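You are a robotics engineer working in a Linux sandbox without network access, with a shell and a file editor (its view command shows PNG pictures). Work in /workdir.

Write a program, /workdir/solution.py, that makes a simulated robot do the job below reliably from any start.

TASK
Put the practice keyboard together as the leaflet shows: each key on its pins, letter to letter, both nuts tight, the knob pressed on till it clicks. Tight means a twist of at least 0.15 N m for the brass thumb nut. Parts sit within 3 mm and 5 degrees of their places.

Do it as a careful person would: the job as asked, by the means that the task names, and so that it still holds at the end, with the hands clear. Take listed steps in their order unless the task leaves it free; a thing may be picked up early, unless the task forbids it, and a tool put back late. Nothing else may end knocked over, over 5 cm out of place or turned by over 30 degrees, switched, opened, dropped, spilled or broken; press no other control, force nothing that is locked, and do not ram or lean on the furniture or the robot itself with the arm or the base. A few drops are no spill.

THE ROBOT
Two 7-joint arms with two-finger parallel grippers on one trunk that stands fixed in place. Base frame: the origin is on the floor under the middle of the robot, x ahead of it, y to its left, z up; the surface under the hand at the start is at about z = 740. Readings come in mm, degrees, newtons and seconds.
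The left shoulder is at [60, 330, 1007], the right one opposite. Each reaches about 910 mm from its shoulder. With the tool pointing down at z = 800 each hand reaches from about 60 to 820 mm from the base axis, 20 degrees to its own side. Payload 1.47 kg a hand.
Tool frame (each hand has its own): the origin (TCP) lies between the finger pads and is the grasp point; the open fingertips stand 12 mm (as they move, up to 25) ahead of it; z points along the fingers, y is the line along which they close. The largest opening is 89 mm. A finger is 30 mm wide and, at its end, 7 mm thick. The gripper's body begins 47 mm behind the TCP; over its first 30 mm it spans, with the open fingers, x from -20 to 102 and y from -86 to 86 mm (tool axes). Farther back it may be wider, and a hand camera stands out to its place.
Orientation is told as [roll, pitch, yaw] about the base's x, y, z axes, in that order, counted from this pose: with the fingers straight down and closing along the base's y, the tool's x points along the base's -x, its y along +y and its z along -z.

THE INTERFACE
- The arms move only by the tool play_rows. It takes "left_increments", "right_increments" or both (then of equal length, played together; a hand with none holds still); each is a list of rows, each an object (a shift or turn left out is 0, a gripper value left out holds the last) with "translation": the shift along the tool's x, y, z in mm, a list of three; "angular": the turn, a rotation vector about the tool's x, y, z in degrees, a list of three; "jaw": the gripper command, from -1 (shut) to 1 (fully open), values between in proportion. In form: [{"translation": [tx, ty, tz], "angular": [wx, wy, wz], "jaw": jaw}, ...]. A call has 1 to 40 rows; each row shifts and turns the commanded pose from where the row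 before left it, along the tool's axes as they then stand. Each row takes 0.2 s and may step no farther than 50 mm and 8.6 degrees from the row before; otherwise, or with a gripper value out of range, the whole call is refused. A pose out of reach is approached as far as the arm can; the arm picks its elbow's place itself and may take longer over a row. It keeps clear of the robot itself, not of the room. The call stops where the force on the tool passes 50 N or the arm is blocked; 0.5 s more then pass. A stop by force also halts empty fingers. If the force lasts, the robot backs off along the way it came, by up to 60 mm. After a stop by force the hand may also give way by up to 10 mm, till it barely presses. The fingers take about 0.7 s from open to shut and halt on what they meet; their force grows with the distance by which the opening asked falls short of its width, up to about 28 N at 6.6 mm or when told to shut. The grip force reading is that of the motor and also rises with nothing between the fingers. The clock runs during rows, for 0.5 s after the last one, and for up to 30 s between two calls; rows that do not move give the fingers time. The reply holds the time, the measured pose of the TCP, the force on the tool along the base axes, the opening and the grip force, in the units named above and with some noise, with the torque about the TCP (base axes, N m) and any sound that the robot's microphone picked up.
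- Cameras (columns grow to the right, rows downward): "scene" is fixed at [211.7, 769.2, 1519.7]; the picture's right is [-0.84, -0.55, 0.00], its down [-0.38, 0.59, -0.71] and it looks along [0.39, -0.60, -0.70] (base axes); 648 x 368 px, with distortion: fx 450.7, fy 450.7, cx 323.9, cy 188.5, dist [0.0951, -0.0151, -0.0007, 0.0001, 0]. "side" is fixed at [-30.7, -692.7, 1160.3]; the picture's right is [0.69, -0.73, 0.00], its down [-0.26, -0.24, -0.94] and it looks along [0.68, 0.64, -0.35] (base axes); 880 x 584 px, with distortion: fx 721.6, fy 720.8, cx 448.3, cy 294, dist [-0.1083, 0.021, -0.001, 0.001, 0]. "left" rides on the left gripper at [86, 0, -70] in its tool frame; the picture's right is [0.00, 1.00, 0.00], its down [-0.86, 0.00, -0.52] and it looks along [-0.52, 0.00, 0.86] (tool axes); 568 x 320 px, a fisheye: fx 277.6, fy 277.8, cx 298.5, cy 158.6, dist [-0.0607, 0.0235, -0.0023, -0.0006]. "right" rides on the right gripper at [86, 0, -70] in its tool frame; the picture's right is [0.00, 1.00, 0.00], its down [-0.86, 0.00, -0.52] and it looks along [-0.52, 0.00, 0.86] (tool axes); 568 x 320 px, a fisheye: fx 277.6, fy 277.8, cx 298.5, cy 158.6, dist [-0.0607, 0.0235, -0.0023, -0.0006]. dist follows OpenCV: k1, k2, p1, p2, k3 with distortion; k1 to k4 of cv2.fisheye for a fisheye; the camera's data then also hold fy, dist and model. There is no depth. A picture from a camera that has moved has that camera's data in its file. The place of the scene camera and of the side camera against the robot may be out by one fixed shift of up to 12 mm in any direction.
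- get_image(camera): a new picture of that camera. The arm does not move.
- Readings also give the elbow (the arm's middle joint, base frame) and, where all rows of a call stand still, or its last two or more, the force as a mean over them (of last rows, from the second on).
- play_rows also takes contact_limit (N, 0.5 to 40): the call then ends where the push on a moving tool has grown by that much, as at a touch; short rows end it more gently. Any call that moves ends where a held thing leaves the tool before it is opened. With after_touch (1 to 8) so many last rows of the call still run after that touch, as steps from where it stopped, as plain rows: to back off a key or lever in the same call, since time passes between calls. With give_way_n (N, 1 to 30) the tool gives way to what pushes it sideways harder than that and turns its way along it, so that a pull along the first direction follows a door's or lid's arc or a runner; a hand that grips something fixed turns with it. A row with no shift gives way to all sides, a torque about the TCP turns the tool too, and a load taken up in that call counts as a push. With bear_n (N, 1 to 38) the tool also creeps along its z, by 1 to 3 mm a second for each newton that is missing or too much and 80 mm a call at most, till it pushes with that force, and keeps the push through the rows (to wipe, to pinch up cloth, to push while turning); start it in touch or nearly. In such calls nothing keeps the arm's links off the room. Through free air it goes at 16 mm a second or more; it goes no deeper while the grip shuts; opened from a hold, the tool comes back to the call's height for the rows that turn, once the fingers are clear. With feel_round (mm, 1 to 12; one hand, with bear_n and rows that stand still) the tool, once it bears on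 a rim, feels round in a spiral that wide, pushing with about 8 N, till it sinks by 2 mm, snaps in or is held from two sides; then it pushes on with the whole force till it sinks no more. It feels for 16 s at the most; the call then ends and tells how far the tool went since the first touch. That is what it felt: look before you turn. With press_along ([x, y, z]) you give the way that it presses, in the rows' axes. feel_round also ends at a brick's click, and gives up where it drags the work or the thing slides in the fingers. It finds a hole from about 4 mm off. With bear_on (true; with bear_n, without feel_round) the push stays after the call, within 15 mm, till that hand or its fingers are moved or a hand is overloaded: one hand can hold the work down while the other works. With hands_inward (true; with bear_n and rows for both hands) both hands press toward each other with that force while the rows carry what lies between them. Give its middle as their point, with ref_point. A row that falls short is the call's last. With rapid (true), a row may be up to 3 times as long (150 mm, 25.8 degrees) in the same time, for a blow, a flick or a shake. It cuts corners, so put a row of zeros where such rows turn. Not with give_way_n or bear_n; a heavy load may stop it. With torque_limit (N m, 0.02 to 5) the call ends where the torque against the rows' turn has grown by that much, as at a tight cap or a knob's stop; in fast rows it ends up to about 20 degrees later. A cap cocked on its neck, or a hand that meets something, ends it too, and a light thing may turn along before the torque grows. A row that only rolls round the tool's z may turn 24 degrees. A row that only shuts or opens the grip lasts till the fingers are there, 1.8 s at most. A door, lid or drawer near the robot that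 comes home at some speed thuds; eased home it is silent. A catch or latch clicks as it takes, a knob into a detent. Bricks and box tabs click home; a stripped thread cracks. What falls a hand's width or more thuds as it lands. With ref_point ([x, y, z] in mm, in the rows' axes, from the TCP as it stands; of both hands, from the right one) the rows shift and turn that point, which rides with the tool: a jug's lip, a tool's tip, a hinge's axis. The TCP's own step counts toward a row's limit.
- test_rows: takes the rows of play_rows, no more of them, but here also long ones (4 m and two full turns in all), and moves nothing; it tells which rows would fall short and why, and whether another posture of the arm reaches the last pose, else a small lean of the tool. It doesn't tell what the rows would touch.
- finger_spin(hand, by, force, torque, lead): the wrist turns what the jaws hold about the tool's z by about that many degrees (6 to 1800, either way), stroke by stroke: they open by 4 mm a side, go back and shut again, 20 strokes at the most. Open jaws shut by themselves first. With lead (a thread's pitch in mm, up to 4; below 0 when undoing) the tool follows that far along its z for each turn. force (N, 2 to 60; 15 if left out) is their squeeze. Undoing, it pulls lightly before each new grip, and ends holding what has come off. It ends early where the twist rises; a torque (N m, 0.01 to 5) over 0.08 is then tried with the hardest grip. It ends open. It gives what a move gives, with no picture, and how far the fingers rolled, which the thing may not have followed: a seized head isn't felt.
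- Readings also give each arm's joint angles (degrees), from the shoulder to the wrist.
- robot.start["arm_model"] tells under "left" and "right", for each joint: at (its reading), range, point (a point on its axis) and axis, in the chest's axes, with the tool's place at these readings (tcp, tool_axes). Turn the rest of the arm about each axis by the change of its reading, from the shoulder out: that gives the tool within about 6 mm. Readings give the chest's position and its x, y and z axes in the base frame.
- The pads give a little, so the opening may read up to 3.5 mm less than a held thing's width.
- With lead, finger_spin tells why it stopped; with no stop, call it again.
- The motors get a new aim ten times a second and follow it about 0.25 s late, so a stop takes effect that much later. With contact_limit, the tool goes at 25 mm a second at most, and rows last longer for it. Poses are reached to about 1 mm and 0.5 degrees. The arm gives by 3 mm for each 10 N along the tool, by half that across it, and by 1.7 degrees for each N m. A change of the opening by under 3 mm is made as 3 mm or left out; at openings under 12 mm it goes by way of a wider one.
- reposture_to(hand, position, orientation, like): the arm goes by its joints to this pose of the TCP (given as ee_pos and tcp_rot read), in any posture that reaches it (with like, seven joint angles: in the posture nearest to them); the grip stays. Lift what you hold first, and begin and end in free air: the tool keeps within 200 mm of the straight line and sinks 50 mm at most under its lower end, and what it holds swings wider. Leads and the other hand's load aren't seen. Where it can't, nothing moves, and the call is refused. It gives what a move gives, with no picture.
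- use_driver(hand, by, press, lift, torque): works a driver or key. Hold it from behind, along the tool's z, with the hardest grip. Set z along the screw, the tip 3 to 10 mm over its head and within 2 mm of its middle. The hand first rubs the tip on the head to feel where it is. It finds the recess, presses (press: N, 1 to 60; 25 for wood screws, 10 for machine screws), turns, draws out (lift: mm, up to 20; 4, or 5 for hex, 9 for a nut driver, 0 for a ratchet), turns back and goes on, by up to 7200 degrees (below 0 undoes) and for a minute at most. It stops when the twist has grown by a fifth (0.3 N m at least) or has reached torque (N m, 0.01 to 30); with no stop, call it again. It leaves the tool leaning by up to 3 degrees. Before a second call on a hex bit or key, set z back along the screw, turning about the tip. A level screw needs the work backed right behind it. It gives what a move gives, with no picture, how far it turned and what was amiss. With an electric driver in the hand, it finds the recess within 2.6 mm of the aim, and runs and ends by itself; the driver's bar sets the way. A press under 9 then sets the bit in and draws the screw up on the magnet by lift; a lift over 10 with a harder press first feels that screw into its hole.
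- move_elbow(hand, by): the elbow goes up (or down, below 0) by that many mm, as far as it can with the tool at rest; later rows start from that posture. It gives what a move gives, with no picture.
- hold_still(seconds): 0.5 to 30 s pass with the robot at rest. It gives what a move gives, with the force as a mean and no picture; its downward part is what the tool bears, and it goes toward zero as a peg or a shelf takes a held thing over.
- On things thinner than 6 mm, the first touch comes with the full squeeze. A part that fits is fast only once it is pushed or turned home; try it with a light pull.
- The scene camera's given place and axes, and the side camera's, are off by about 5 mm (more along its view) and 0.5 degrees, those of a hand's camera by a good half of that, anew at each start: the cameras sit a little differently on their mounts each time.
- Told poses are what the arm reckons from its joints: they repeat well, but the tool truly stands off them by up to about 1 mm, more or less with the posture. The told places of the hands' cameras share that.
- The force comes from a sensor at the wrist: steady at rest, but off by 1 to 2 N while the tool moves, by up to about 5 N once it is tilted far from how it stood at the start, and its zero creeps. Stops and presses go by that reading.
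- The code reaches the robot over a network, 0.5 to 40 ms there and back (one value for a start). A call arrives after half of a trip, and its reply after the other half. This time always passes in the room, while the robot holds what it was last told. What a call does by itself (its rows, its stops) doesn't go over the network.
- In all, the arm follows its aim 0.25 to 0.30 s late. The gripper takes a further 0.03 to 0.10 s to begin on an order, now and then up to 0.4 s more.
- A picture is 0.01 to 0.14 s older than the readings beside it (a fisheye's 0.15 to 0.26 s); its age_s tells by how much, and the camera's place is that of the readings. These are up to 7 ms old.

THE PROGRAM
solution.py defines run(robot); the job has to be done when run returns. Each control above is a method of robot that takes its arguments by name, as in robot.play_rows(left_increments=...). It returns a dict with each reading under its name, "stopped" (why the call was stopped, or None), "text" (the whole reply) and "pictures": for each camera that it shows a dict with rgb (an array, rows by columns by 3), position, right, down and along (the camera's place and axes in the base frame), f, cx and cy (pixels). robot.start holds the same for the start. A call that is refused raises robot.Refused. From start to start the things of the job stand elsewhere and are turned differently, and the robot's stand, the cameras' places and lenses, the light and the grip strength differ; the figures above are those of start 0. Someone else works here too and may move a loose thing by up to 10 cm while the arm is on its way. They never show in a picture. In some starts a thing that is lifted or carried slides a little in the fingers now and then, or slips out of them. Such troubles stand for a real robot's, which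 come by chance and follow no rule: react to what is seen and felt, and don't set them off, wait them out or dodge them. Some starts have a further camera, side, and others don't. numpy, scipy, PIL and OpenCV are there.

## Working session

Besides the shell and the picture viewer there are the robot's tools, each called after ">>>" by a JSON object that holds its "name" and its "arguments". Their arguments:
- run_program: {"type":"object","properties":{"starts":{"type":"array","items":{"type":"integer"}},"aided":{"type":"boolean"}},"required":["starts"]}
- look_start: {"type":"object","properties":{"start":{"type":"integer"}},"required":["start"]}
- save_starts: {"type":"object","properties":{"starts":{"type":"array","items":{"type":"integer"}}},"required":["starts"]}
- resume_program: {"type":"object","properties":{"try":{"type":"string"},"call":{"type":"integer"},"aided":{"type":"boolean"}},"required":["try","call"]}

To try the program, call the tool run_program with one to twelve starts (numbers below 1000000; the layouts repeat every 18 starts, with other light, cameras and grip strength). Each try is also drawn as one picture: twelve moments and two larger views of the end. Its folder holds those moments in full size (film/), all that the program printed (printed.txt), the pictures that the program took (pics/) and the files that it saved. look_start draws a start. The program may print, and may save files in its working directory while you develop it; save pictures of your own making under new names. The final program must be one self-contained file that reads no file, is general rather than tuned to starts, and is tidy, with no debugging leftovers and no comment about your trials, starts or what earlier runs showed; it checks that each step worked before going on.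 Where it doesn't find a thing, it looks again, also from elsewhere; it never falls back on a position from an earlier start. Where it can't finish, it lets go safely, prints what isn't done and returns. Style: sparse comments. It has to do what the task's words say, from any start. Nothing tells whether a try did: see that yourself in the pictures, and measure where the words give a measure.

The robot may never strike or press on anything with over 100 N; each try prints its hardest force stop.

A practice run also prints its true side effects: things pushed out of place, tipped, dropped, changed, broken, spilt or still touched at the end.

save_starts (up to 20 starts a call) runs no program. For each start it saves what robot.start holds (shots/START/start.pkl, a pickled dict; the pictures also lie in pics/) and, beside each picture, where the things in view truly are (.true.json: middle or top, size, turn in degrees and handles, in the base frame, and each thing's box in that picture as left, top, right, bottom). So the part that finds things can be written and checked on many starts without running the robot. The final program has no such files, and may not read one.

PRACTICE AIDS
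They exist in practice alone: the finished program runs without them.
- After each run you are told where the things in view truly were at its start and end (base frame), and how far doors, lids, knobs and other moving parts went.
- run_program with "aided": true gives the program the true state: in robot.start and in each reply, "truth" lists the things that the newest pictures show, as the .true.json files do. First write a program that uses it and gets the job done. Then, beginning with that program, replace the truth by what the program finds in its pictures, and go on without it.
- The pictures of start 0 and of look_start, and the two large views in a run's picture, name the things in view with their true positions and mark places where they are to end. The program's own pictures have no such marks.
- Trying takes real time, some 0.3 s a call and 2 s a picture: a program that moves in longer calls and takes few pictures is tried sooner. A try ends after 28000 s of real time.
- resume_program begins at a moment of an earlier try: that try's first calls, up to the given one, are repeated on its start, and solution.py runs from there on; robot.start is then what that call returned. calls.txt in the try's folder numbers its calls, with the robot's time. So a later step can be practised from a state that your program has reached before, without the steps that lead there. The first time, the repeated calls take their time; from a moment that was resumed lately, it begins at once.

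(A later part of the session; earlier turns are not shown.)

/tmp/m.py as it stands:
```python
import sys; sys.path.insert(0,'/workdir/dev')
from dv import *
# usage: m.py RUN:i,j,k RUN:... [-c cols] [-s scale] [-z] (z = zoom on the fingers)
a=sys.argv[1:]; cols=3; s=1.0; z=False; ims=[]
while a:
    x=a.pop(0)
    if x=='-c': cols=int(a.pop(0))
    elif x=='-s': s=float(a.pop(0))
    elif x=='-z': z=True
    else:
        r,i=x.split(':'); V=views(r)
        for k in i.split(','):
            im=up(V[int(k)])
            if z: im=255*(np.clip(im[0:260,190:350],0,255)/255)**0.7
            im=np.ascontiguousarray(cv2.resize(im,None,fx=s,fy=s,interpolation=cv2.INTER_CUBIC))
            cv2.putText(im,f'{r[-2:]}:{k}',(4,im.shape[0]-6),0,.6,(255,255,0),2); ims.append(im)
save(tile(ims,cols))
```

```bash
cd /workdir/dev; cat p4_plan.py
```

```text
# ---------------------------------------------------------------- room to move

STUDS, STUD_Z, SHAFT, SHAFT_Z = ((-137.6, 64.0), (134.3, 64.0)), 60.0, (-112.5, 3.8), 52.0
BASE = Shape("base", [slab(BASE_X, BASE_Y, (0, DECK_Z))]
             + [slab((x - 3, x + 3), (y - 3, y + 3), (DECK_Z, STUD_Z)) for x, y in (*STUDS, SHAFT)])
WALLS = Shape("walls", [slab(xs, (WELL_Y[0], BASE_Y[1]), (0, DECK_Z)) for xs in ((BASE_X[0], WELL_X[0]), (WELL_X[1], BASE_X[1]))]
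              + [slab(WELL_X, (WELL_Y[1], BASE_Y[1]), (0, DECK_Z))])
PINS = ([(LOW_C_X + index * PITCH, WHITE_PIN_Y) for index in range(8)] + [(SLOT_X[slot], BLACK_PIN_Y) for slot in BLACK_SLOTS]
        + [(x, REAR_PIN_Y) for x in SLOT_X])
KEYBED = Shape("base", [slab(BASE_X, BASE_Y, (0, FELT_Z)), *WALLS.pieces, *BASE.pieces[1:]]
               + [slab((x - 1.5, x + 1.5), (y - 1.5, y + 1.5), (FELT_Z, PIN_Z)) for x, y in PINS])


def disc(radius):
    return cv2.getStructuringElement(cv2.MORPH_ELLIPSE, (2 * round(radius / Chart.step) + 1,) * 2)


def finger_points(opening, tip):
    half = opening / 2
    one = np.vstack([box(np.linspace(-15, 15, 5), (half, half + 7), (tip,)),
                     box((-12, 0, 12), (half + 12,), (tip - 18,)), box((-15, 0, 15), (half + 18,), (tip - 40,)),
                     box((-15, 15), (half + 30, half + 42), (tip - 60,))])
    return np.vstack([one, one * (1, -1, 1)])


BODY_POINTS = np.vstack([box((-20, 20), np.linspace(-45, 45, 7), (-47,)),
                         box(np.linspace(38, 102, 5), (-30, -15, 0, 15, 30), (-47,)), box((102,), (-30, 0, 30), (-77,)),
                         circle((0, 0, -120), 55)[::2], circle((0, 0, -220), 55)[::2]])


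def hand_points(opening, tip=None):
    return np.vstack([finger_points(opening, tip or tip_length(opening)), BODY_POINTS])


def heights_of(parts):
    heights = np.zeros(Chart.size, np.float32)
    for part in parts:
        for piece in part.shape.pieces:
            corners = apply(part.pose, np.vstack(piece))
            hull = cv2.convexHull(np.round(Chart.cells(corners)[:, ::-1]).astype(np.int32))
            heights = np.maximum(heights, cv2.fillConvexPoly(0 * heights, hull, float(corners[:, 2].max() - TABLE)))
    return heights


def room_on(bare, cover, parts):
    """For each cell, how far it lies from all that was seen to be neither table top nor a part; below 0 inside."""
    known = cv2.morphologyEx(bare.astype(np.uint8), cv2.MORPH_OPEN, disc(6)) | cv2.dilate(
        (heights_of(parts) > 0).astype(np.uint8), disc(4))
    count, labels = cv2.connectedComponents(known)
    known = labels == 1 + np.argmax(np.bincount(labels.ravel(), minlength=2)[1:])
    other = cv2.morphologyEx((~known & (cover > 0.01)).astype(np.uint8), cv2.MORPH_OPEN, disc(20))
    return Chart.step * (cv2.distanceTransform(1 - other, cv2.DIST_L2, 3) - cv2.distanceTransform(other, cv2.DIST_L2, 3))


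class Relief:
    """Tells how near a set of points comes to the parts on the table and to whatever else stands there."""
    CLASH = 1000

    def __init__(self, parts, room):
        heights = heights_of(parts)
        self.layers = [(cv2.dilate(heights, disc(margin)), over, cost)
                       for margin, over, cost in ((2, 2, self.CLASH), (4, 4, 60), (8, 6, 30), (18, 12, 12))]
        self.room = room

    def highest(self, points):
        return TABLE + self.layers[2][0][Chart.index(points)]

    def crowding(self, points):
        cells, z = Chart.index(points), points[..., 2] - TABLE
        cost = (np.maximum(30 - (self.room[cells] + np.clip(0.3 * z, 0, 20) * (z < 140) + 999 * (z > 320)).min(-1), 0) / 3) ** 2
        for heights, over, price in self.layers:
            top = heights[cells]
            cost = cost + price * ((top > 0) & (z < top + over)).any(-1)
        return cost


# ---------------------------------------------------------------- finding a part that has fallen on the keyboard

STRIPE = Shape("stripe", [slab((-110, 110), (-4, 4), (8, 12))])


def colour_of(shape):
    return GOLD if is_round(shape) else DARK if shape.upright is BLACK_KEY else BLUE if shape in (PANEL, KEYBED) else PALE


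def evidence(view, kind, known):
    """For each pixel: 1 where no known part accounts for this colour, below 0 where it has another."""
    classes, wood = classify(view)
    soft = cv2.GaussianBlur(view.rgb, (0, 0), 0.8)
    light = soft @ BRIGHT
    dark = ramp(np.ptp(hue_of(soft), axis=-1), 0.45, 0.25) * ramp(light / np.average(light, weights=wood + 1e-6), 0.5, 0.35)
    # The blue panel is told from the blue base by its stripe.
    share = {PALE: classes[..., PALE], DARK: dark, GOLD: view.warm, BLUE: 1 - classes[..., BLUE]}[kind]
    fresh = np.ones(share.shape, np.uint8)
    for part in known + [Part(STRIPE, part.pose) for part in known if part.shape is PANEL]:
        for corners in map(np.vstack, part.shape.pieces * (colour_of(part.shape) == kind != BLUE)):
            pixels = view.pixels(apply(part.pose, (corners[:, None] + corners).reshape(-1, 3) / 2))
            cv2.fillConvexPoly(fresh, cv2.convexHull(np.round(pixels).astype(np.int32)), 0)
    fresh = cv2.erode(fresh, np.ones((5, 5), np.uint8))
    return np.where(view.clear(), share * fresh - 0.7 * (1 - share), np.nan).astype(np.float32)


@functools.cache
def probes(shape):
    """Points just under a part's top, clear of its dot, and points just beside that top."""
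    depth = lambda points: -np.min([(points @ faces[:, :3].T + faces[:, 3]).max(1) for faces in shape.faces], 0)
    points = np.random.default_rng(0).uniform(shape.low, shape.high, (20000, 3))
    top = points[(depth(points) > 0.3) & (depth(points + 2 * UP) < 0)]
    beside = (top[:, None] + circle((0, 0, 0), 6, 4)).reshape(-1, 3)
    dot = (np.hypot(top[:, 0], top[:, 1] - KEY_DOT_Y) < 9.5) & (shape in WHITE_KEYS)
    return top[~dot], beside[depth(beside) < -2.5]


def resting(heights, shape, places):
    """The poses in which a part would come to rest at these places: x, y, yaw, and more height and tilt."""
    poses = np.tile(np.eye(4), (len(places), 1, 1))
    poses[:, :3, :3] = Rotation.from_euler("z", places[:, 2:3], degrees=True).as_matrix()
    poses[:, :2, 3] = places[:, :2]
    axis, half = int(shape is not PANEL), shape.high - shape.middle
    points = (half * box(*(np.linspace(-1, 1, 25) if i == axis else (-0.6, 0.6) for i in (0, 1)), (0,))).astype(np.float32)
    ground = heights[Chart.index(carry(poses, points))]
    slopes = np.float32([0] if is_round(shape) else np.linspace(-0.5, 0.5, 21))
    lifts = np.array([(ground - slope * points[:, axis]).max(1) + 2 * abs(slope) for slope in slopes])
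    tilts = np.arcsin(slopes[lifts.argmin(0)]) + np.radians(places[:, 4])
    poses[:, :3, :3] = poses[:, :3, :3] @ Rotation.from_rotvec(tilts[:, None] * np.cross(np.eye(3)[axis], UP)).as_matrix()
    poses[:, 2, 3] = TABLE + lifts.min(0) + places[:, 3] + shape.middle[2]
    return poses @ frame(-shape.middle)


def find_stray(views, shape, base, known):
    """The pose on or against the keyboard in which a part best accounts for its colour in the views."""
    known = [Part(KEYBED, base), *known]
    heights, images = heights_of(known), [evidence(view, colour_of(shape), known) for view in views]
    random, overhang = np.random.default_rng(0), 0 if is_round(shape) else 0.3 * np.ptp(shape.corners[:, 1])

    def shown(points):
        return np.array([cv2.remap(image, view.pixels(points).astype(np.float32), None, cv2.INTER_LINEAR, borderValue=np.nan)
                         for view, image in zip(views, images)])

    def best(way, places, count):
        poses = resting(heights, way, places)
        top, beside = (shown(carry(poses, points[:count])) for points in probes(STRIPE if way is PANEL else way))
        merits = (np.nansum(top, 0) / np.maximum(np.isfinite(top).sum(0), 2)).mean(1)
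        merits -= 1.3 * np.fmax(np.fmin.reduce(beside), 0).mean(1)
        merits -= 0.0005 * (places[:, 3:] ** 2).sum(1) + 0.0015 * np.minimum(places[:, 3], 0) ** 2
        merits -= 0.1 * np.maximum(known[0].distance(places) - overhang, 0)
        order = np.argsort(-merits)[:40]
        return places[order], Part(way, poses[order[0]], merits[order[0]])

    def scattered(yaw, lift):
        places = random.uniform(-1, 1, (20000, 5)) * (0, 0, yaw, lift, 0) + (0, 0, yaw_of(base), 0, 0)
        places[:, :2] = apply(base, random.uniform(BASE.low - overhang, BASE.high + overhang, (20000, 3)))[:, :2]
        return places

    rough = np.vstack([best(shape, scattered(yaw, lift), 16)[0] for yaw in (180, 180, 180, 40, 10) for lift in (0, 14)])
    found = []
    for way in ways_of(shape):
        places = np.vstack([rough, rough + (0, 0, 180, 0, 0)])
        for spread in (5, 4, 3, 2, 1.5, 1):
            places, part = best(way, random.normal(np.resize(places, (1600, 5)), spread * np.array([1, 1, 0.6, 0.4, 0.4])), 120)
        found.append(part)
    log('strays', *[f'{p.shape.angle}:{p.merit:.2f}' for p in found], apply(inverse(base), max(found, key=merit_of).centre))  #dev
    return max(found, key=merit_of)


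# ---------------------------------------------------------------- choosing grips

TIP_FROM, TIP_TO = 50, -25


class Grip:
    """How a hand takes a part: the tool's pose in the part's frame before and after the fingers shut."""

    def __init__(self, arm, before, after, width, opening, cost):
        self.arm, self.before, self.after, self.width, self.opening, self.cost = arm, before, after, width, opening, cost


def twins(shape, pose):
    """The poses in which the part looks and fits the same."""
    return [pose @ flat(0, 0, 0, yaw) for yaw in range(0, 360, 15 if spins(shape) else 180 if shape is PANEL else 360)]


def span(key, y):
    """The middle and the width of a key between fingers at this place along it."""
    xs = key.edges.points[np.abs(key.edges.points[:, 1] - y) < 15, 0]
    return (xs.min() + xs.max()) / 2, np.ptp(xs)


def turning_hold(shape):
    """Like fitting_hold for a tumbled part: a round one is to be tipped over, a key handed to the other hand."""
    if is_round(shape):
        width, lean = np.ptp(shape.corners[:, 1]), math.radians(TIP_FROM)
        inset = (shape.middle[2] - 2 - 4 * math.cos(lean)) / math.sin(lean)
        return tool(shape.middle, 0, (0, TIP_FROM)) @ frame((15 - inset, 0, 4 - tip_length(width))), width
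    y = 62 if shape.upright is BLACK_KEY else 15
    x, width = span(shape, y)
    return tool((x, y, 2.5 + tip_length(width)), 90), width


def waiting_pose(side):
    return tool((460, 200 * side, 900), 180)


def offering_pose(shape, side):
    """How the hand of this side holds out a tumbled part, its top toward the other hand."""
    taker = tool((460, 0, 900), 180, (side * abs(shape.angle) / 2, 0))
    return taker @ inverse(shape.roll @ fitting_hold(shape.upright)[0])


def fitting_hold(shape):
    """The tool's pose in the part's frame for fitting it, and the width between the fingers."""
    if shape.angle:
        return turning_hold(shape)
    if shape in WHITE_KEYS:
        place, depth, yaw, width = (0, -44), 8, 90, 22.5
    elif shape is BLACK_KEY:
        place, depth, yaw, width = (0, 14), 13, 90, 11.5
    elif shape is PANEL:
        place, depth, yaw, width = (40, 0), 9.5, 0, 50
    else:
        place, depth, yaw, width = (0, 0), 12, 0, shape.high[0] - shape.low[0]
    return tool((*place, shape.high[2] - depth + tip_length(width)), yaw), width


def handles(shape):
    """Where a part can be taken just to carry it: x, y, the fingers' yaw, the width, the cost."""
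    if is_round(shape):
        return [(0, 0, yaw, np.ptp(shape.corners[:, 1]), 0) for yaw in range(0, 360, 360 if spins(shape) else 180)]
    if shape is PANEL:
        return [(x, 0, 0, 50, (x / 10) ** 2) for x in range(-120, 121, 20)]
    places = [(y, *span(shape, y)) for y in ((-14, 5, 25, 42, 64) if shape.upright is BLACK_KEY else (-64, -46, -4, 20, 44, 64))]
    return [(x, y, yaw, width, abs(y - shape.middle[1]) / 6) for y, x, width in places for yaw in (90, -90)]


def strain(arm, poses, spare=9):
    """How hard these poses are on the arm; a hand may lean steeply only in the middle of the table."""
    slack, bend, wind = arm.slack(poses), arm.bend(poses), 180 - np.abs(arm.winding(poses) - 180)
    across, aside = -arm.side * poses[..., 1, 3], np.abs(poses[..., 1, 3] - WRIST_LENGTH * poses[..., 1, 2])
    slack = np.minimum(slack, FOLDED + 7 - slack)
    cost = np.maximum(25 - slack, 0) + 3 * np.maximum(16 - wind, 0) + 3 * np.maximum(22 - bend, 0) + np.maximum(across - 120, 0) / 2
    steep = (poses[..., 2, 2] > -0.7) & ((wind < 80) | (aside > 280))
    return np.where((slack < 7) | (bend < 10) | (wind < spare) | (across > 190) | steep, Relief.CLASH, cost + 200 * arm.shuns(poses))


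def turning(arm, poses, others):
    return np.abs(arm.winding(poses) - arm.winding(others))


def fitting_costs(arm, shape, poses, seats, relief):
    """For a part at each pose: what it costs this arm to fit it, with which opening and on which seat."""
    hold, width = fitting_hold(shape)
    takes, puts = poses @ hold, np.array(seats) @ hold
    crowding = np.array([relief.crowding(carry(takes, hand_points(width + gap, tip_length(width)))) + price
                         for gap, price in ((16, 0), (8, 15))])
    ways = (strain(arm, puts, 5) + turning(arm, takes[:, None], puts[None]) / 20
            + np.linalg.norm(takes[:, None, :2, 3] - puts[:, :2, 3], axis=-1) / 30)
    return strain(arm, takes) + 20 * arm.parked + crowding.min(0) + ways.min(1), width + np.array([16, 8])[crowding.argmin(0)], ways.argmin(1)


def plan_fitting(arms, part, seats, relief):
    """The best way to take a part and fit it in one go: the grip, the part's pose for it and the seat."""
    poses, plans = np.array(twins(part.shape, part.pose)), []
    hold, width = fitting_hold(part.shape)
    for arm in arms:
        costs, openings, chosen = fitting_costs(arm, part.shape, poses, seats, relief)
        i = costs.argmin()
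        plans.append((Grip(arm, hold, hold, width, openings[i], costs[i]), poses[i], seats[chosen[i]]))
    return min(plans, key=lambda plan: plan[0].cost)


def carrying_grips(arm, part, relief):
    """Ways to take a part with a leaning hand, best first."""
    shape, found = part.shape, []
    skews = (0,) if is_round(shape) else (0, -10, 10, -20, 20) if shape is PANEL else (0, -12, 12, -24, 24, -36, 36)
    rolls = (0,) if is_round(shape) else (0, -3, 3, -6, 6) if shape is PANEL else (0, -5, 5, -10, 10)
    angles = np.array(list(itertools.product(skews, range(-36, 37, 4), rolls)), float)
    leans = Rotation.from_euler("YX", angles[:, 1:], degrees=True).as_matrix() @ DOWN
    itself = Relief([part], np.full(Chart.size, 99.0))
    for twin in twins(shape, np.eye(4)):
        for x, y, yaw, width, price in handles(shape):
            tip = tip_length(width)
            lift = 2.5 - (leans @ finger_points(width + 12, tip)[:10].T)[:, 2].min(1).clip(
                None, (leans @ (finger_points(width + 12, tip)[:10] * (1, -1, 1)).T)[:, 2].min(1))
            before, after = (np.tile(np.eye(4), (len(angles), 1, 1)) for _ in range(2))
            for poses, turns in ((before, yaw + angles[:, 0]), (after, yaw + 0 * angles[:, 0])):
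                poses[:, :3, :3] = Rotation.from_euler("z", turns[:, None], degrees=True).as_matrix() @ leans
                poses[:, :3, 3] = (x, y, 0) - poses[:, :3, 2] * (tip - 7)
                poses[:, 2, 3] = lift
                poses[:] = twin @ poses
            takes = part.pose @ before
            cost = strain(arm, takes) + price + np.abs(angles) @ (1.5, 1.0, 6.0)
            for skew in skews:
                chosen = np.nonzero((angles[:, 0] == skew) & (cost < Relief.CLASH))[0]
                if not len(chosen):
                    continue
                opening = width / math.cos(math.radians(skew)) + 30 * math.tan(math.radians(abs(skew))) + 12
                body, hand = carry(takes[chosen], BODY_POINTS), carry(takes[chosen], hand_points(opening, tip))
                swung = np.array([part.pose @ twin @ flat(x, y, 0, skew * share) @ frame((-x, -y, 0)) for share in (0.5, 1)])
                total = (cost[chosen] + relief.crowding(hand) + itself.crowding(body)
                         + Relief.CLASH * ((body[..., 2].min(1) < TABLE + 8) | (hand[..., 2].min(1) < TABLE - 3))
                         + (relief.crowding(carry(swung, shape.edges.points)).max() if skew else 0))
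                i = chosen[total.argmin()]
                found.append(Grip(arm, before[i], after[i], width, opening, total.min()))
    return sorted(found, key=lambda grip: grip.cost)


def plan_staging(arms, part, grip, seats, relief):
    """Where to lay down a part held like this so that it can be fitted from there: the cost and the pose."""
    shape = part.shape
    x, y, yaw = (grid.ravel() for grid in np.mgrid[290:720:24, -360:600:24, 0:360:30])
    spots = np.tile(np.eye(4), (len(x), 1, 1))
    spots[:, :3, :3] = Rotation.from_euler("z", yaw[:, None], degrees=True).as_matrix()
    spots[:, :3, 3] = np.stack([x, y, TABLE + 0 * x], 1)
    puts, take = spots @ grip.after, part.pose @ grip.before
    cost = (strain(grip.arm, puts) + turning(grip.arm, puts, take) / 15
            + np.linalg.norm(puts[:, :2, 3] - take[:2, 3], axis=1) / 25 + np.maximum(380 - x, 0) / 4)
    low, high = shape.low - 8, shape.high + 8
    floor = box(*(np.linspace(low[i], high[i], int((high[i] - low[i]) / 15) + 2) for i in (0, 1)), (0,))
    good = np.nonzero(cost < Relief.CLASH)[0]
    cost[good] += 2 * relief.crowding(carry(spots[good], floor))
    good = np.nonzero(cost < Relief.CLASH)[0]
    cost[good] += relief.crowding(carry(puts[good], hand_points(grip.width + 14)))
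    flips = twins(shape, np.eye(4))[::6 if is_round(shape) else 1]
    cost[good] += np.min([fitting_costs(arm, shape, spots[good] @ flip, seats[::len(seats) // 4 + 1], relief)[0]
                          for arm in arms for flip in flips], 0)
    return cost.min(), spots[cost.argmin()]


def plan_fetching(arms, part, seats, relief):
    """The best way to bring a part to where it can be taken for fitting: the grip and the spot."""
    plans = []
    for arm in arms:
        for grip in carrying_grips(arm, part, relief)[:1]:
            cost, spot = plan_staging(arms, part, grip, seats, relief)
            grip.cost += cost
            plans.append((grip, spot))
    return min(plans, key=lambda plan: plan[0].cost, default=(None, None))


def plan_dragging(arms, part, relief):
    """The best way to draw a part into the open with the shut fingertips on its top: the cost, arm, pose and shift."""
    shape, plans = part.shape, []
    y = 54 if shape is BLACK_KEY else -46 if shape.upright in WHITE_KEYS else 0
    top = apply(part.pose, (0, y, KEY_TOP if shape is BLACK_KEY else shape.high[2])) + tip_length(0) * UP
    points = apply(part.pose, shape.edges.points)
    for shift in circle((0, 0, 0), 36):
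        way = sum(relief.crowding(points[:, None] + share * shift).mean() for share in (0.15, 0.4, 0.7, 1, 1))
        for arm, yaw in itertools.product(arms, range(0, 360, 90)):
            start = tool(top, yaw_of(part.pose) + yaw)
            ends = np.array([start, shifted(start, shift)])
            hand = (strain(arm, ends) + relief.crowding(carry(ends, hand_points(0)))).max()
            plans.append((way + hand, arm, start, shift))
    return min(plans, key=lambda plan: plan[0])
```

```bash
cd /workdir; python3 /tmp/m.py -c 2 024_start1:31,32,33,41,42,38; grep -E "DROP|TROUBLE|strays|lift off|inspect|missed|guesses|NOT SEATED|drag|cut short|unflip" runs/024_start1/log.txt | cut -c1-200
```

```text
[177 257] TROUBLE the right arm was stopped: stopped in row 11 (right hand): the held thing left the tool; the commanded pose is now the measured one [650.9 -73.9 864.9]
[190 272] guesses black key/180[606. -68.]0.58 black key/180[557. -68.]0.57
[200 295] inspect black key 180 -> 180 3 0.41 [598.83 -63.41 752.6 ] -90
[200 295] guesses black key/180[606. -68.]0.58 black key/180[557. -68.]0.57
[213 330] strays 0:0.21 90:0.03 180:0.23 -90:0.05 [ 87.54 113.13  47.03]
[222 353] strays 0:-0.11 90:-0.24 180:-0.12 -90:-0.23 [115.91 118.99  48.5 ]
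[254 402] guesses black key/180[179. 630.]0.60 black key/90[551. -68.]0.51 black key/90[557. -69.]0.53
[260 422] inspect black key 180 -> 180 2 0.63 [176.75 610.33 753.5 ] -180
[263 429] TROUBLE the black key is not where it was [183.6 555.8 831.1]
[276 444] guesses
[288 463] strays 0:0.33 90:0.33 180:0.44 -90:0.36 [104.07 116.14  50.72]
[297 485] strays 0:0.11 90:-0.05 180:0.12 -90:-0.01 [101.61 118.64  44.88]
[328 528] guesses black key/180[178. 631.]0.61 black key/180[555. -73.]0.49 black key/90[559. -70.]0.50 black key/90[876. 702.]0.77
[335 554] inspect black key 90 -> -90 2 0.41 [873.82 708.08 745.74] 90
[335 554] guesses black key/180[178. 631.]0.61 black key/180[555. -73.]0.49 black key/90[559. -70.]0.50 black key/90[876. 702.]0.77
[341 579] inspect black key 180 -> 180 2 0.62 [176.53 613.09 753.5 ] -180
[349 592] missed 0.0 0.0
[351 594] TROUBLE the fingers missed the black key [181.2 554.1 801.3]
[363 612] guesses black key/180[298. 733.]0.54
[372 631] inspect black key 180 -> 90 3 0.12 [296.96 744.44 745.68] 6
[372 631] guesses black key/180[298. 733.]0.54
[385 662] strays 0:0.39 90:0.33 180:0.47 -90:0.37 [100.44 117.36  49.64]
[394 685] strays 0:0.12 90:-0.06 180:0.10 -90:-0.04 [104.16 118.71  45.63]
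[425 727] guesses black key/180[178. 631.]0.60 black key/-90[551. -69.]0.49 black key/90[561. -70.]0.52
[432 749] inspect black key 180 -> 180 2 0.63 [176.84 613.37 753.5 ] -180
[441 769] missed 0.0 0.0
[443 770] TROUBLE the fingers missed the black key [173.  557.2 798.7]
[456 795] guesses
[468 814] strays 0:0.34 90:0.33 180:0.46 -90:0.39 [ 99.84 117.27  49.45]
[477 836] strays 0:0.09 90:-0.06 180:0.09 -90:-0.02 [101.33 116.98  48.43]
[508 877] guesses black key/180[178. 631.]0.61 black key/90[548. -68.]0.49 black key/90[559. -69.]0.51
[515 899] inspect black key 180 -> 180 2 0.63 [176.71 614.94 753.5 ] -180
[518 906] TROUBLE the black key is not where it was [191.3 560.6 831.7]
```

View /tmp/a.png

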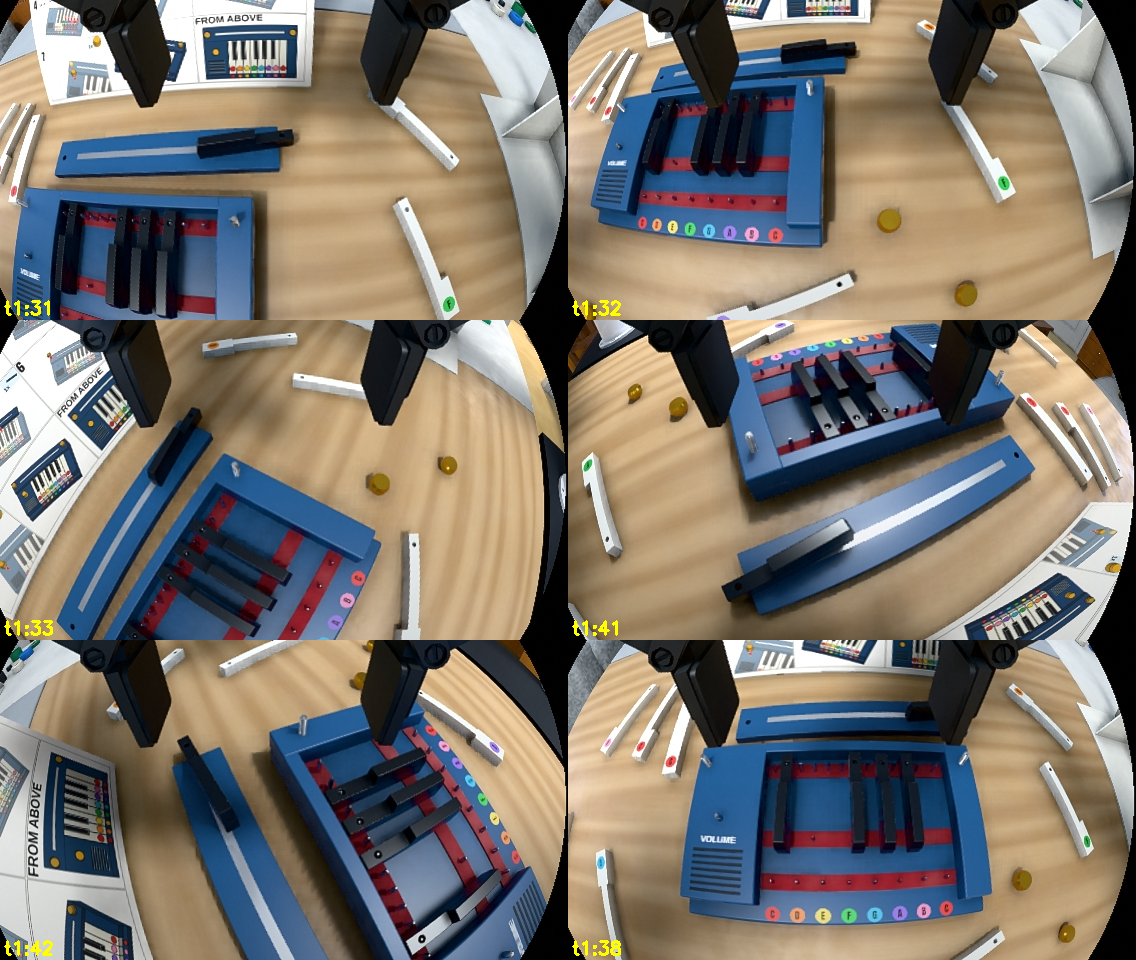

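```bash
cd /workdir; grep -H "inspect" runs/0[12]*/log.txt | sed 's/runs\///; s/\/log.txt//' | cut -c1-130 | awk '{print}' | tail -90
```

```text
020_start2:[567 992] inspect knob 0 -> 0 3 0.91 [616.1  586.61 749.63] 1
020_start4:[87 141] inspect black key -90 -> -90 3 0.79 [ 614.09 -176.13  745.2 ] -16
020_start4:[156 279] inspect black key 90 -> 90 3 0.92 [412.01  62.15 745.49] 135
020_start4:[223 410] inspect low C 180 -> 180 3 0.83 [639.66 342.06 747.86] 115
020_start4:[290 545] inspect D 90 -> 90 3 0.83 [ 769.13 -318.2   751.64] -14
020_start4:[359 668] inspect G 0 -> 0 3 0.96 [273.37 366.   748.17] 99
020_start4:[406 755] inspect nut 180 -> 180 3 0.9 [ 675.15 -329.08  747.67] 90
020_start4:[427 792] inspect nut 90 -> 90 3 0.76 [ 675.96 -196.28  751.63] 121
020_start4:[447 827] inspect nut 0 -> 0 3 0.71 [ 652.18 -171.19  748.95] 120
020_start4:[481 879] inspect nut 0 -> 0 3 0.95 [ 652.37 -170.7   748.75] 0
020_start4:[530 970] inspect knob 0 -> 0 3 0.89 [665.2  509.22 748.42] -1
020_start4:[564 1021] inspect knob 0 -> 180 3 0.76 [690.12 480.24 748.44] 0
020_start4:[595 1075] inspect knob 90 -> 90 3 0.38 [697.95 440.32 751.67] 90
020_start4:[615 1105] inspect knob 0 -> 90 3 0.9 [698.06 439.58 751.52] -88
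020_start4:[635 1141] inspect knob 0 -> 0 3 0.93 [697.31 409.68 748.44] -90
020_start6:[88 154] inspect black key -90 -> -90 3 0.9 [ 486.89 -153.19  745.26] -174
020_start6:[159 300] inspect black key 90 -> 90 3 0.48 [438.44  20.14 746.45] 176
020_start6:[199 391] inspect black key 90 -> 90 3 0.43 [438.69  20.2  746.32] 175
020_start6:[239 491] inspect black key 90 -> 90 3 0.47 [438.68  20.07 746.4 ] 176
020_start6:[297 642] inspect D 90 -> 90 0 0.6 [ 679.77 -415.36  752.28] 95
020_start6:[380 792] inspect F 180 -> 180 0 0.77 [ 635.43 -401.77  748.54] 64
020_start6:[459 955] inspect G 0 -> 0 3 0.93 [356.5  359.06 748.14] -6
020_start6:[507 1041] inspect nut 0 -> 90 3 0.67 [ 691.88 -213.5   751.96] -74
020_start6:[539 1100] inspect nut 0 -> 0 3 0.68 [ 675.49 -196.82  749.08] 120
020_start6:[575 1174] inspect nut 180 -> 180 3 0.87 [ 674.46 -266.35  747.59] 90
020_start6:[596 1207] inspect nut 90 -> 90 3 0.19 [ 578.42 -193.7   751.62] 57
020_start6:[656 1319] inspect knob 0 -> 0 3 0.88 [594.06 430.26 748.85] 0
020_start6:[691 1382] inspect knob 0 -> 0 3 0.88 [597.42 432.73 748.91] 1
020_start7:[86 139] inspect black key -90 -> -90 3 0.72 [ 697.27 -143.68  745.27] -103
020_start7:[150 276] inspect black key 0 -> 0 0 0.99 [264.32 125.42 753.08] 72
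020_start7:[197 358] inspect F 180 -> 180 3 0.81 [ 709.84 -251.15  748.5 ] -73
020_start7:[230 440] inspect F 180 -> 180 3 0.77 [ 690.18 -189.49  748.43] -76
020_start7:[321 618] inspect low C -90 -> -90 3 0.8 [455.31 399.63 751.84] 45
020_start7:[400 770] inspect A 180 -> 180 3 0.74 [ 513.67 -305.45  748.33] 74
020_start7:[469 900] inspect nut 180 -> 180 3 0.84 [ 484.85 -152.25  747.77] 90
020_start7:[469 900] inspect nut 90 -> 90 0 0.78 [ 531.7  -439.1   751.65] -180
020_start7:[492 951] inspect nut 90 -> 90 3 0.65 [674.63 315.95 751.87] -98
020_start7:[513 992] inspect nut 0 -> 0 3 0.84 [676.65 291.13 748.85] -91
020_start7:[529 1028] inspect nut 0 -> 0 0 0.79 [ 533.03 -440.84  748.95] 0
020_start7:[565 1093] inspect nut 0 -> 0 3 0.84 [679.68 308.7  748.9 ] -1
020_start7:[609 1152] inspect knob 0 -> 90 3 0.65 [715.91 386.02 751.61] 107
020_start7:[632 1190] inspect knob 0 -> 90 3 0.69 [716.05 385.93 751.5 ] 108
020_start7:[655 1228] inspect knob 0 -> 90 3 0.74 [715.93 385.99 751.65] 110
020_start7:[678 1267] inspect knob 0 -> 90 3 0.74 [716.05 386.24 751.69] 110
020_start7:[701 1306] inspect knob 0 -> 90 3 0.69 [715.7  385.87 751.61] 110
020_start7:[724 1345] inspect knob 0 -> 90 3 0.69 [716.23 386.52 751.83] 105
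020_start7:[755 1400] inspect knob 0 -> 0 3 0.92 [602.34 314.62 748.94] -90
020_start7:[788 1445] inspect knob 0 -> 0 3 0.93 [606.51 299.13 748.78] 2
021_start100:[347 558] inspect A 0 -> 0 3 0.97 [366.09 185.25 747.83] -16
021_start102:[245 436] inspect D 180 -> 180 3 0.86 [480.39 127.04 748.44] 5
021_start102:[321 591] inspect E 0 -> 180 3 0.62 [573.27 468.61 748.2 ] -94
021_start102:[361 697] inspect E 180 -> 180 3 0.79 [573.08 504.96 748.43] -94
021_start103:[218 355] inspect D 0 -> 0 3 0.98 [ 823.5  -275.06  747.9 ] 102
021_start105:[280 473] inspect F 0 -> 0 2 0.99 [ 809.72 -336.28  747.92] -4
021_start108:[496 1071] inspect knob 0 -> 0 3 0.89 [870.44 384.44 748.65] 0
021_start110:[291 481] inspect F 0 -> 0 2 0.95 [ 737.91 -126.26  747.84] -156
021_start110:[373 631] inspect A 0 -> 0 3 0.96 [292.26 123.45 747.86] 173
021_start111:[220 327] inspect D 0 -> 0 3 0.97 [ 529.17 -134.87  748.15] 69
022_start102:[677 1320] inspect nut 0 -> 0 3 0.89 [414.41 -69.1  749.04] -1
023_start0:[367 546] inspect B 0 -> 0 3 0.94 [706.02 461.33 747.74] 71
023_start10:[105 166] inspect black key 0 -> 0 3 1.12 [418.32 -23.13 753.25] 16
023_start11:[207 324] inspect low C -90 -> -90 3 0.91 [642.14 473.87 750.88] -67
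023_start11:[404 648] inspect G 0 -> 0 3 0.88 [480.94 381.38 747.78] 87
023_start2:[259 411] inspect D 0 -> 0 3 0.97 [ 541.68 -172.6   747.76] 95
023_start8:[327 481] inspect F 0 -> 0 3 0.96 [ 722.44 -134.59  748.13] 79
023_start9:[315 477] inspect G 180 -> -90 2 0.38 [805.47 -28.93 752.05] 178
024_start0:[90 140] inspect black key -90 -> -90 3 0.84 [ 643.44 -180.48  745.47] -104
024_start0:[182 297] inspect black key 0 -> 0 3 1.05 [510.64 226.63 752.97] -61
024_start0:[667 1074] inspect top panel 0 -> 0 3 0.95 [458.01  70.88 745.39] -90
024_start1:[200 295] inspect black key 180 -> 180 3 0.41 [598.83 -63.41 752.6 ] -90
024_start1:[260 422] inspect black key 180 -> 180 2 0.63 [176.75 610.33 753.5 ] -180
024_start1:[335 554] inspect black key 90 -> -90 2 0.41 [873.82 708.08 745.74] 90
024_start1:[341 579] inspect black key 180 -> 180 2 0.62 [176.53 613.09 753.5 ] -180
024_start1:[372 631] inspect black key 180 -> 90 3 0.12 [296.96 744.44 745.68] 6
024_start1:[432 749] inspect black key 180 -> 180 2 0.63 [176.84 613.37 753.5 ] -180
024_start1:[515 899] inspect black key 180 -> 180 2 0.63 [176.71 614.94 753.5 ] -180
024_start2:[387 601] inspect A 0 -> 0 3 0.98 [282.22 112.08 748.68] 175
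024_start2:[591 1084] inspect nut 180 -> 180 3 0.9 [410.56 216.45 748.01] -119
024_start2:[613 1120] inspect nut 90 -> 90 3 0.86 [387.67 242.87 752.06] -119
024_start2:[635 1164] inspect nut 0 -> 0 3 0.88 [411.93 271.91 749.2 ] -119
024_start3:[205 296] inspect low C 0 -> 0 3 0.92 [627.13 348.95 747.71] -83
024_start3:[467 704] inspect high C -90 -> 90 2 0.46 [822.81 -24.74 751.26] -1
024_start3:[525 833] inspect high C 90 -> 90 2 0.45 [822.1  -24.44 751.24] -1
024_start3:[627 1040] inspect top panel 0 -> 0 3 0.96 [410.63 143.07 745.25] -90
024_start3:[764 1416] inspect nut 180 -> 0 3 0.91 [410.62 119.48 748.84] -120
024_start4:[85 118] inspect black key -90 -> 90 2 0.52 [ 809.8  -118.66  745.66] 0
024_start4:[175 277] inspect black key 0 -> 0 3 1.12 [ 576.6  -133.26  753.26] -120
024_start5:[298 454] inspect G 180 -> -90 2 0.41 [811.76 -21.15 752.07] -175
024_start5:[307 479] inspect G -90 -> -90 3 0.58 [452.2  -32.42 762.83] -31
024_start5:[503 792] inspect top panel 0 -> 0 3 0.98 [409.85  91.55 745.5 ] -90
```

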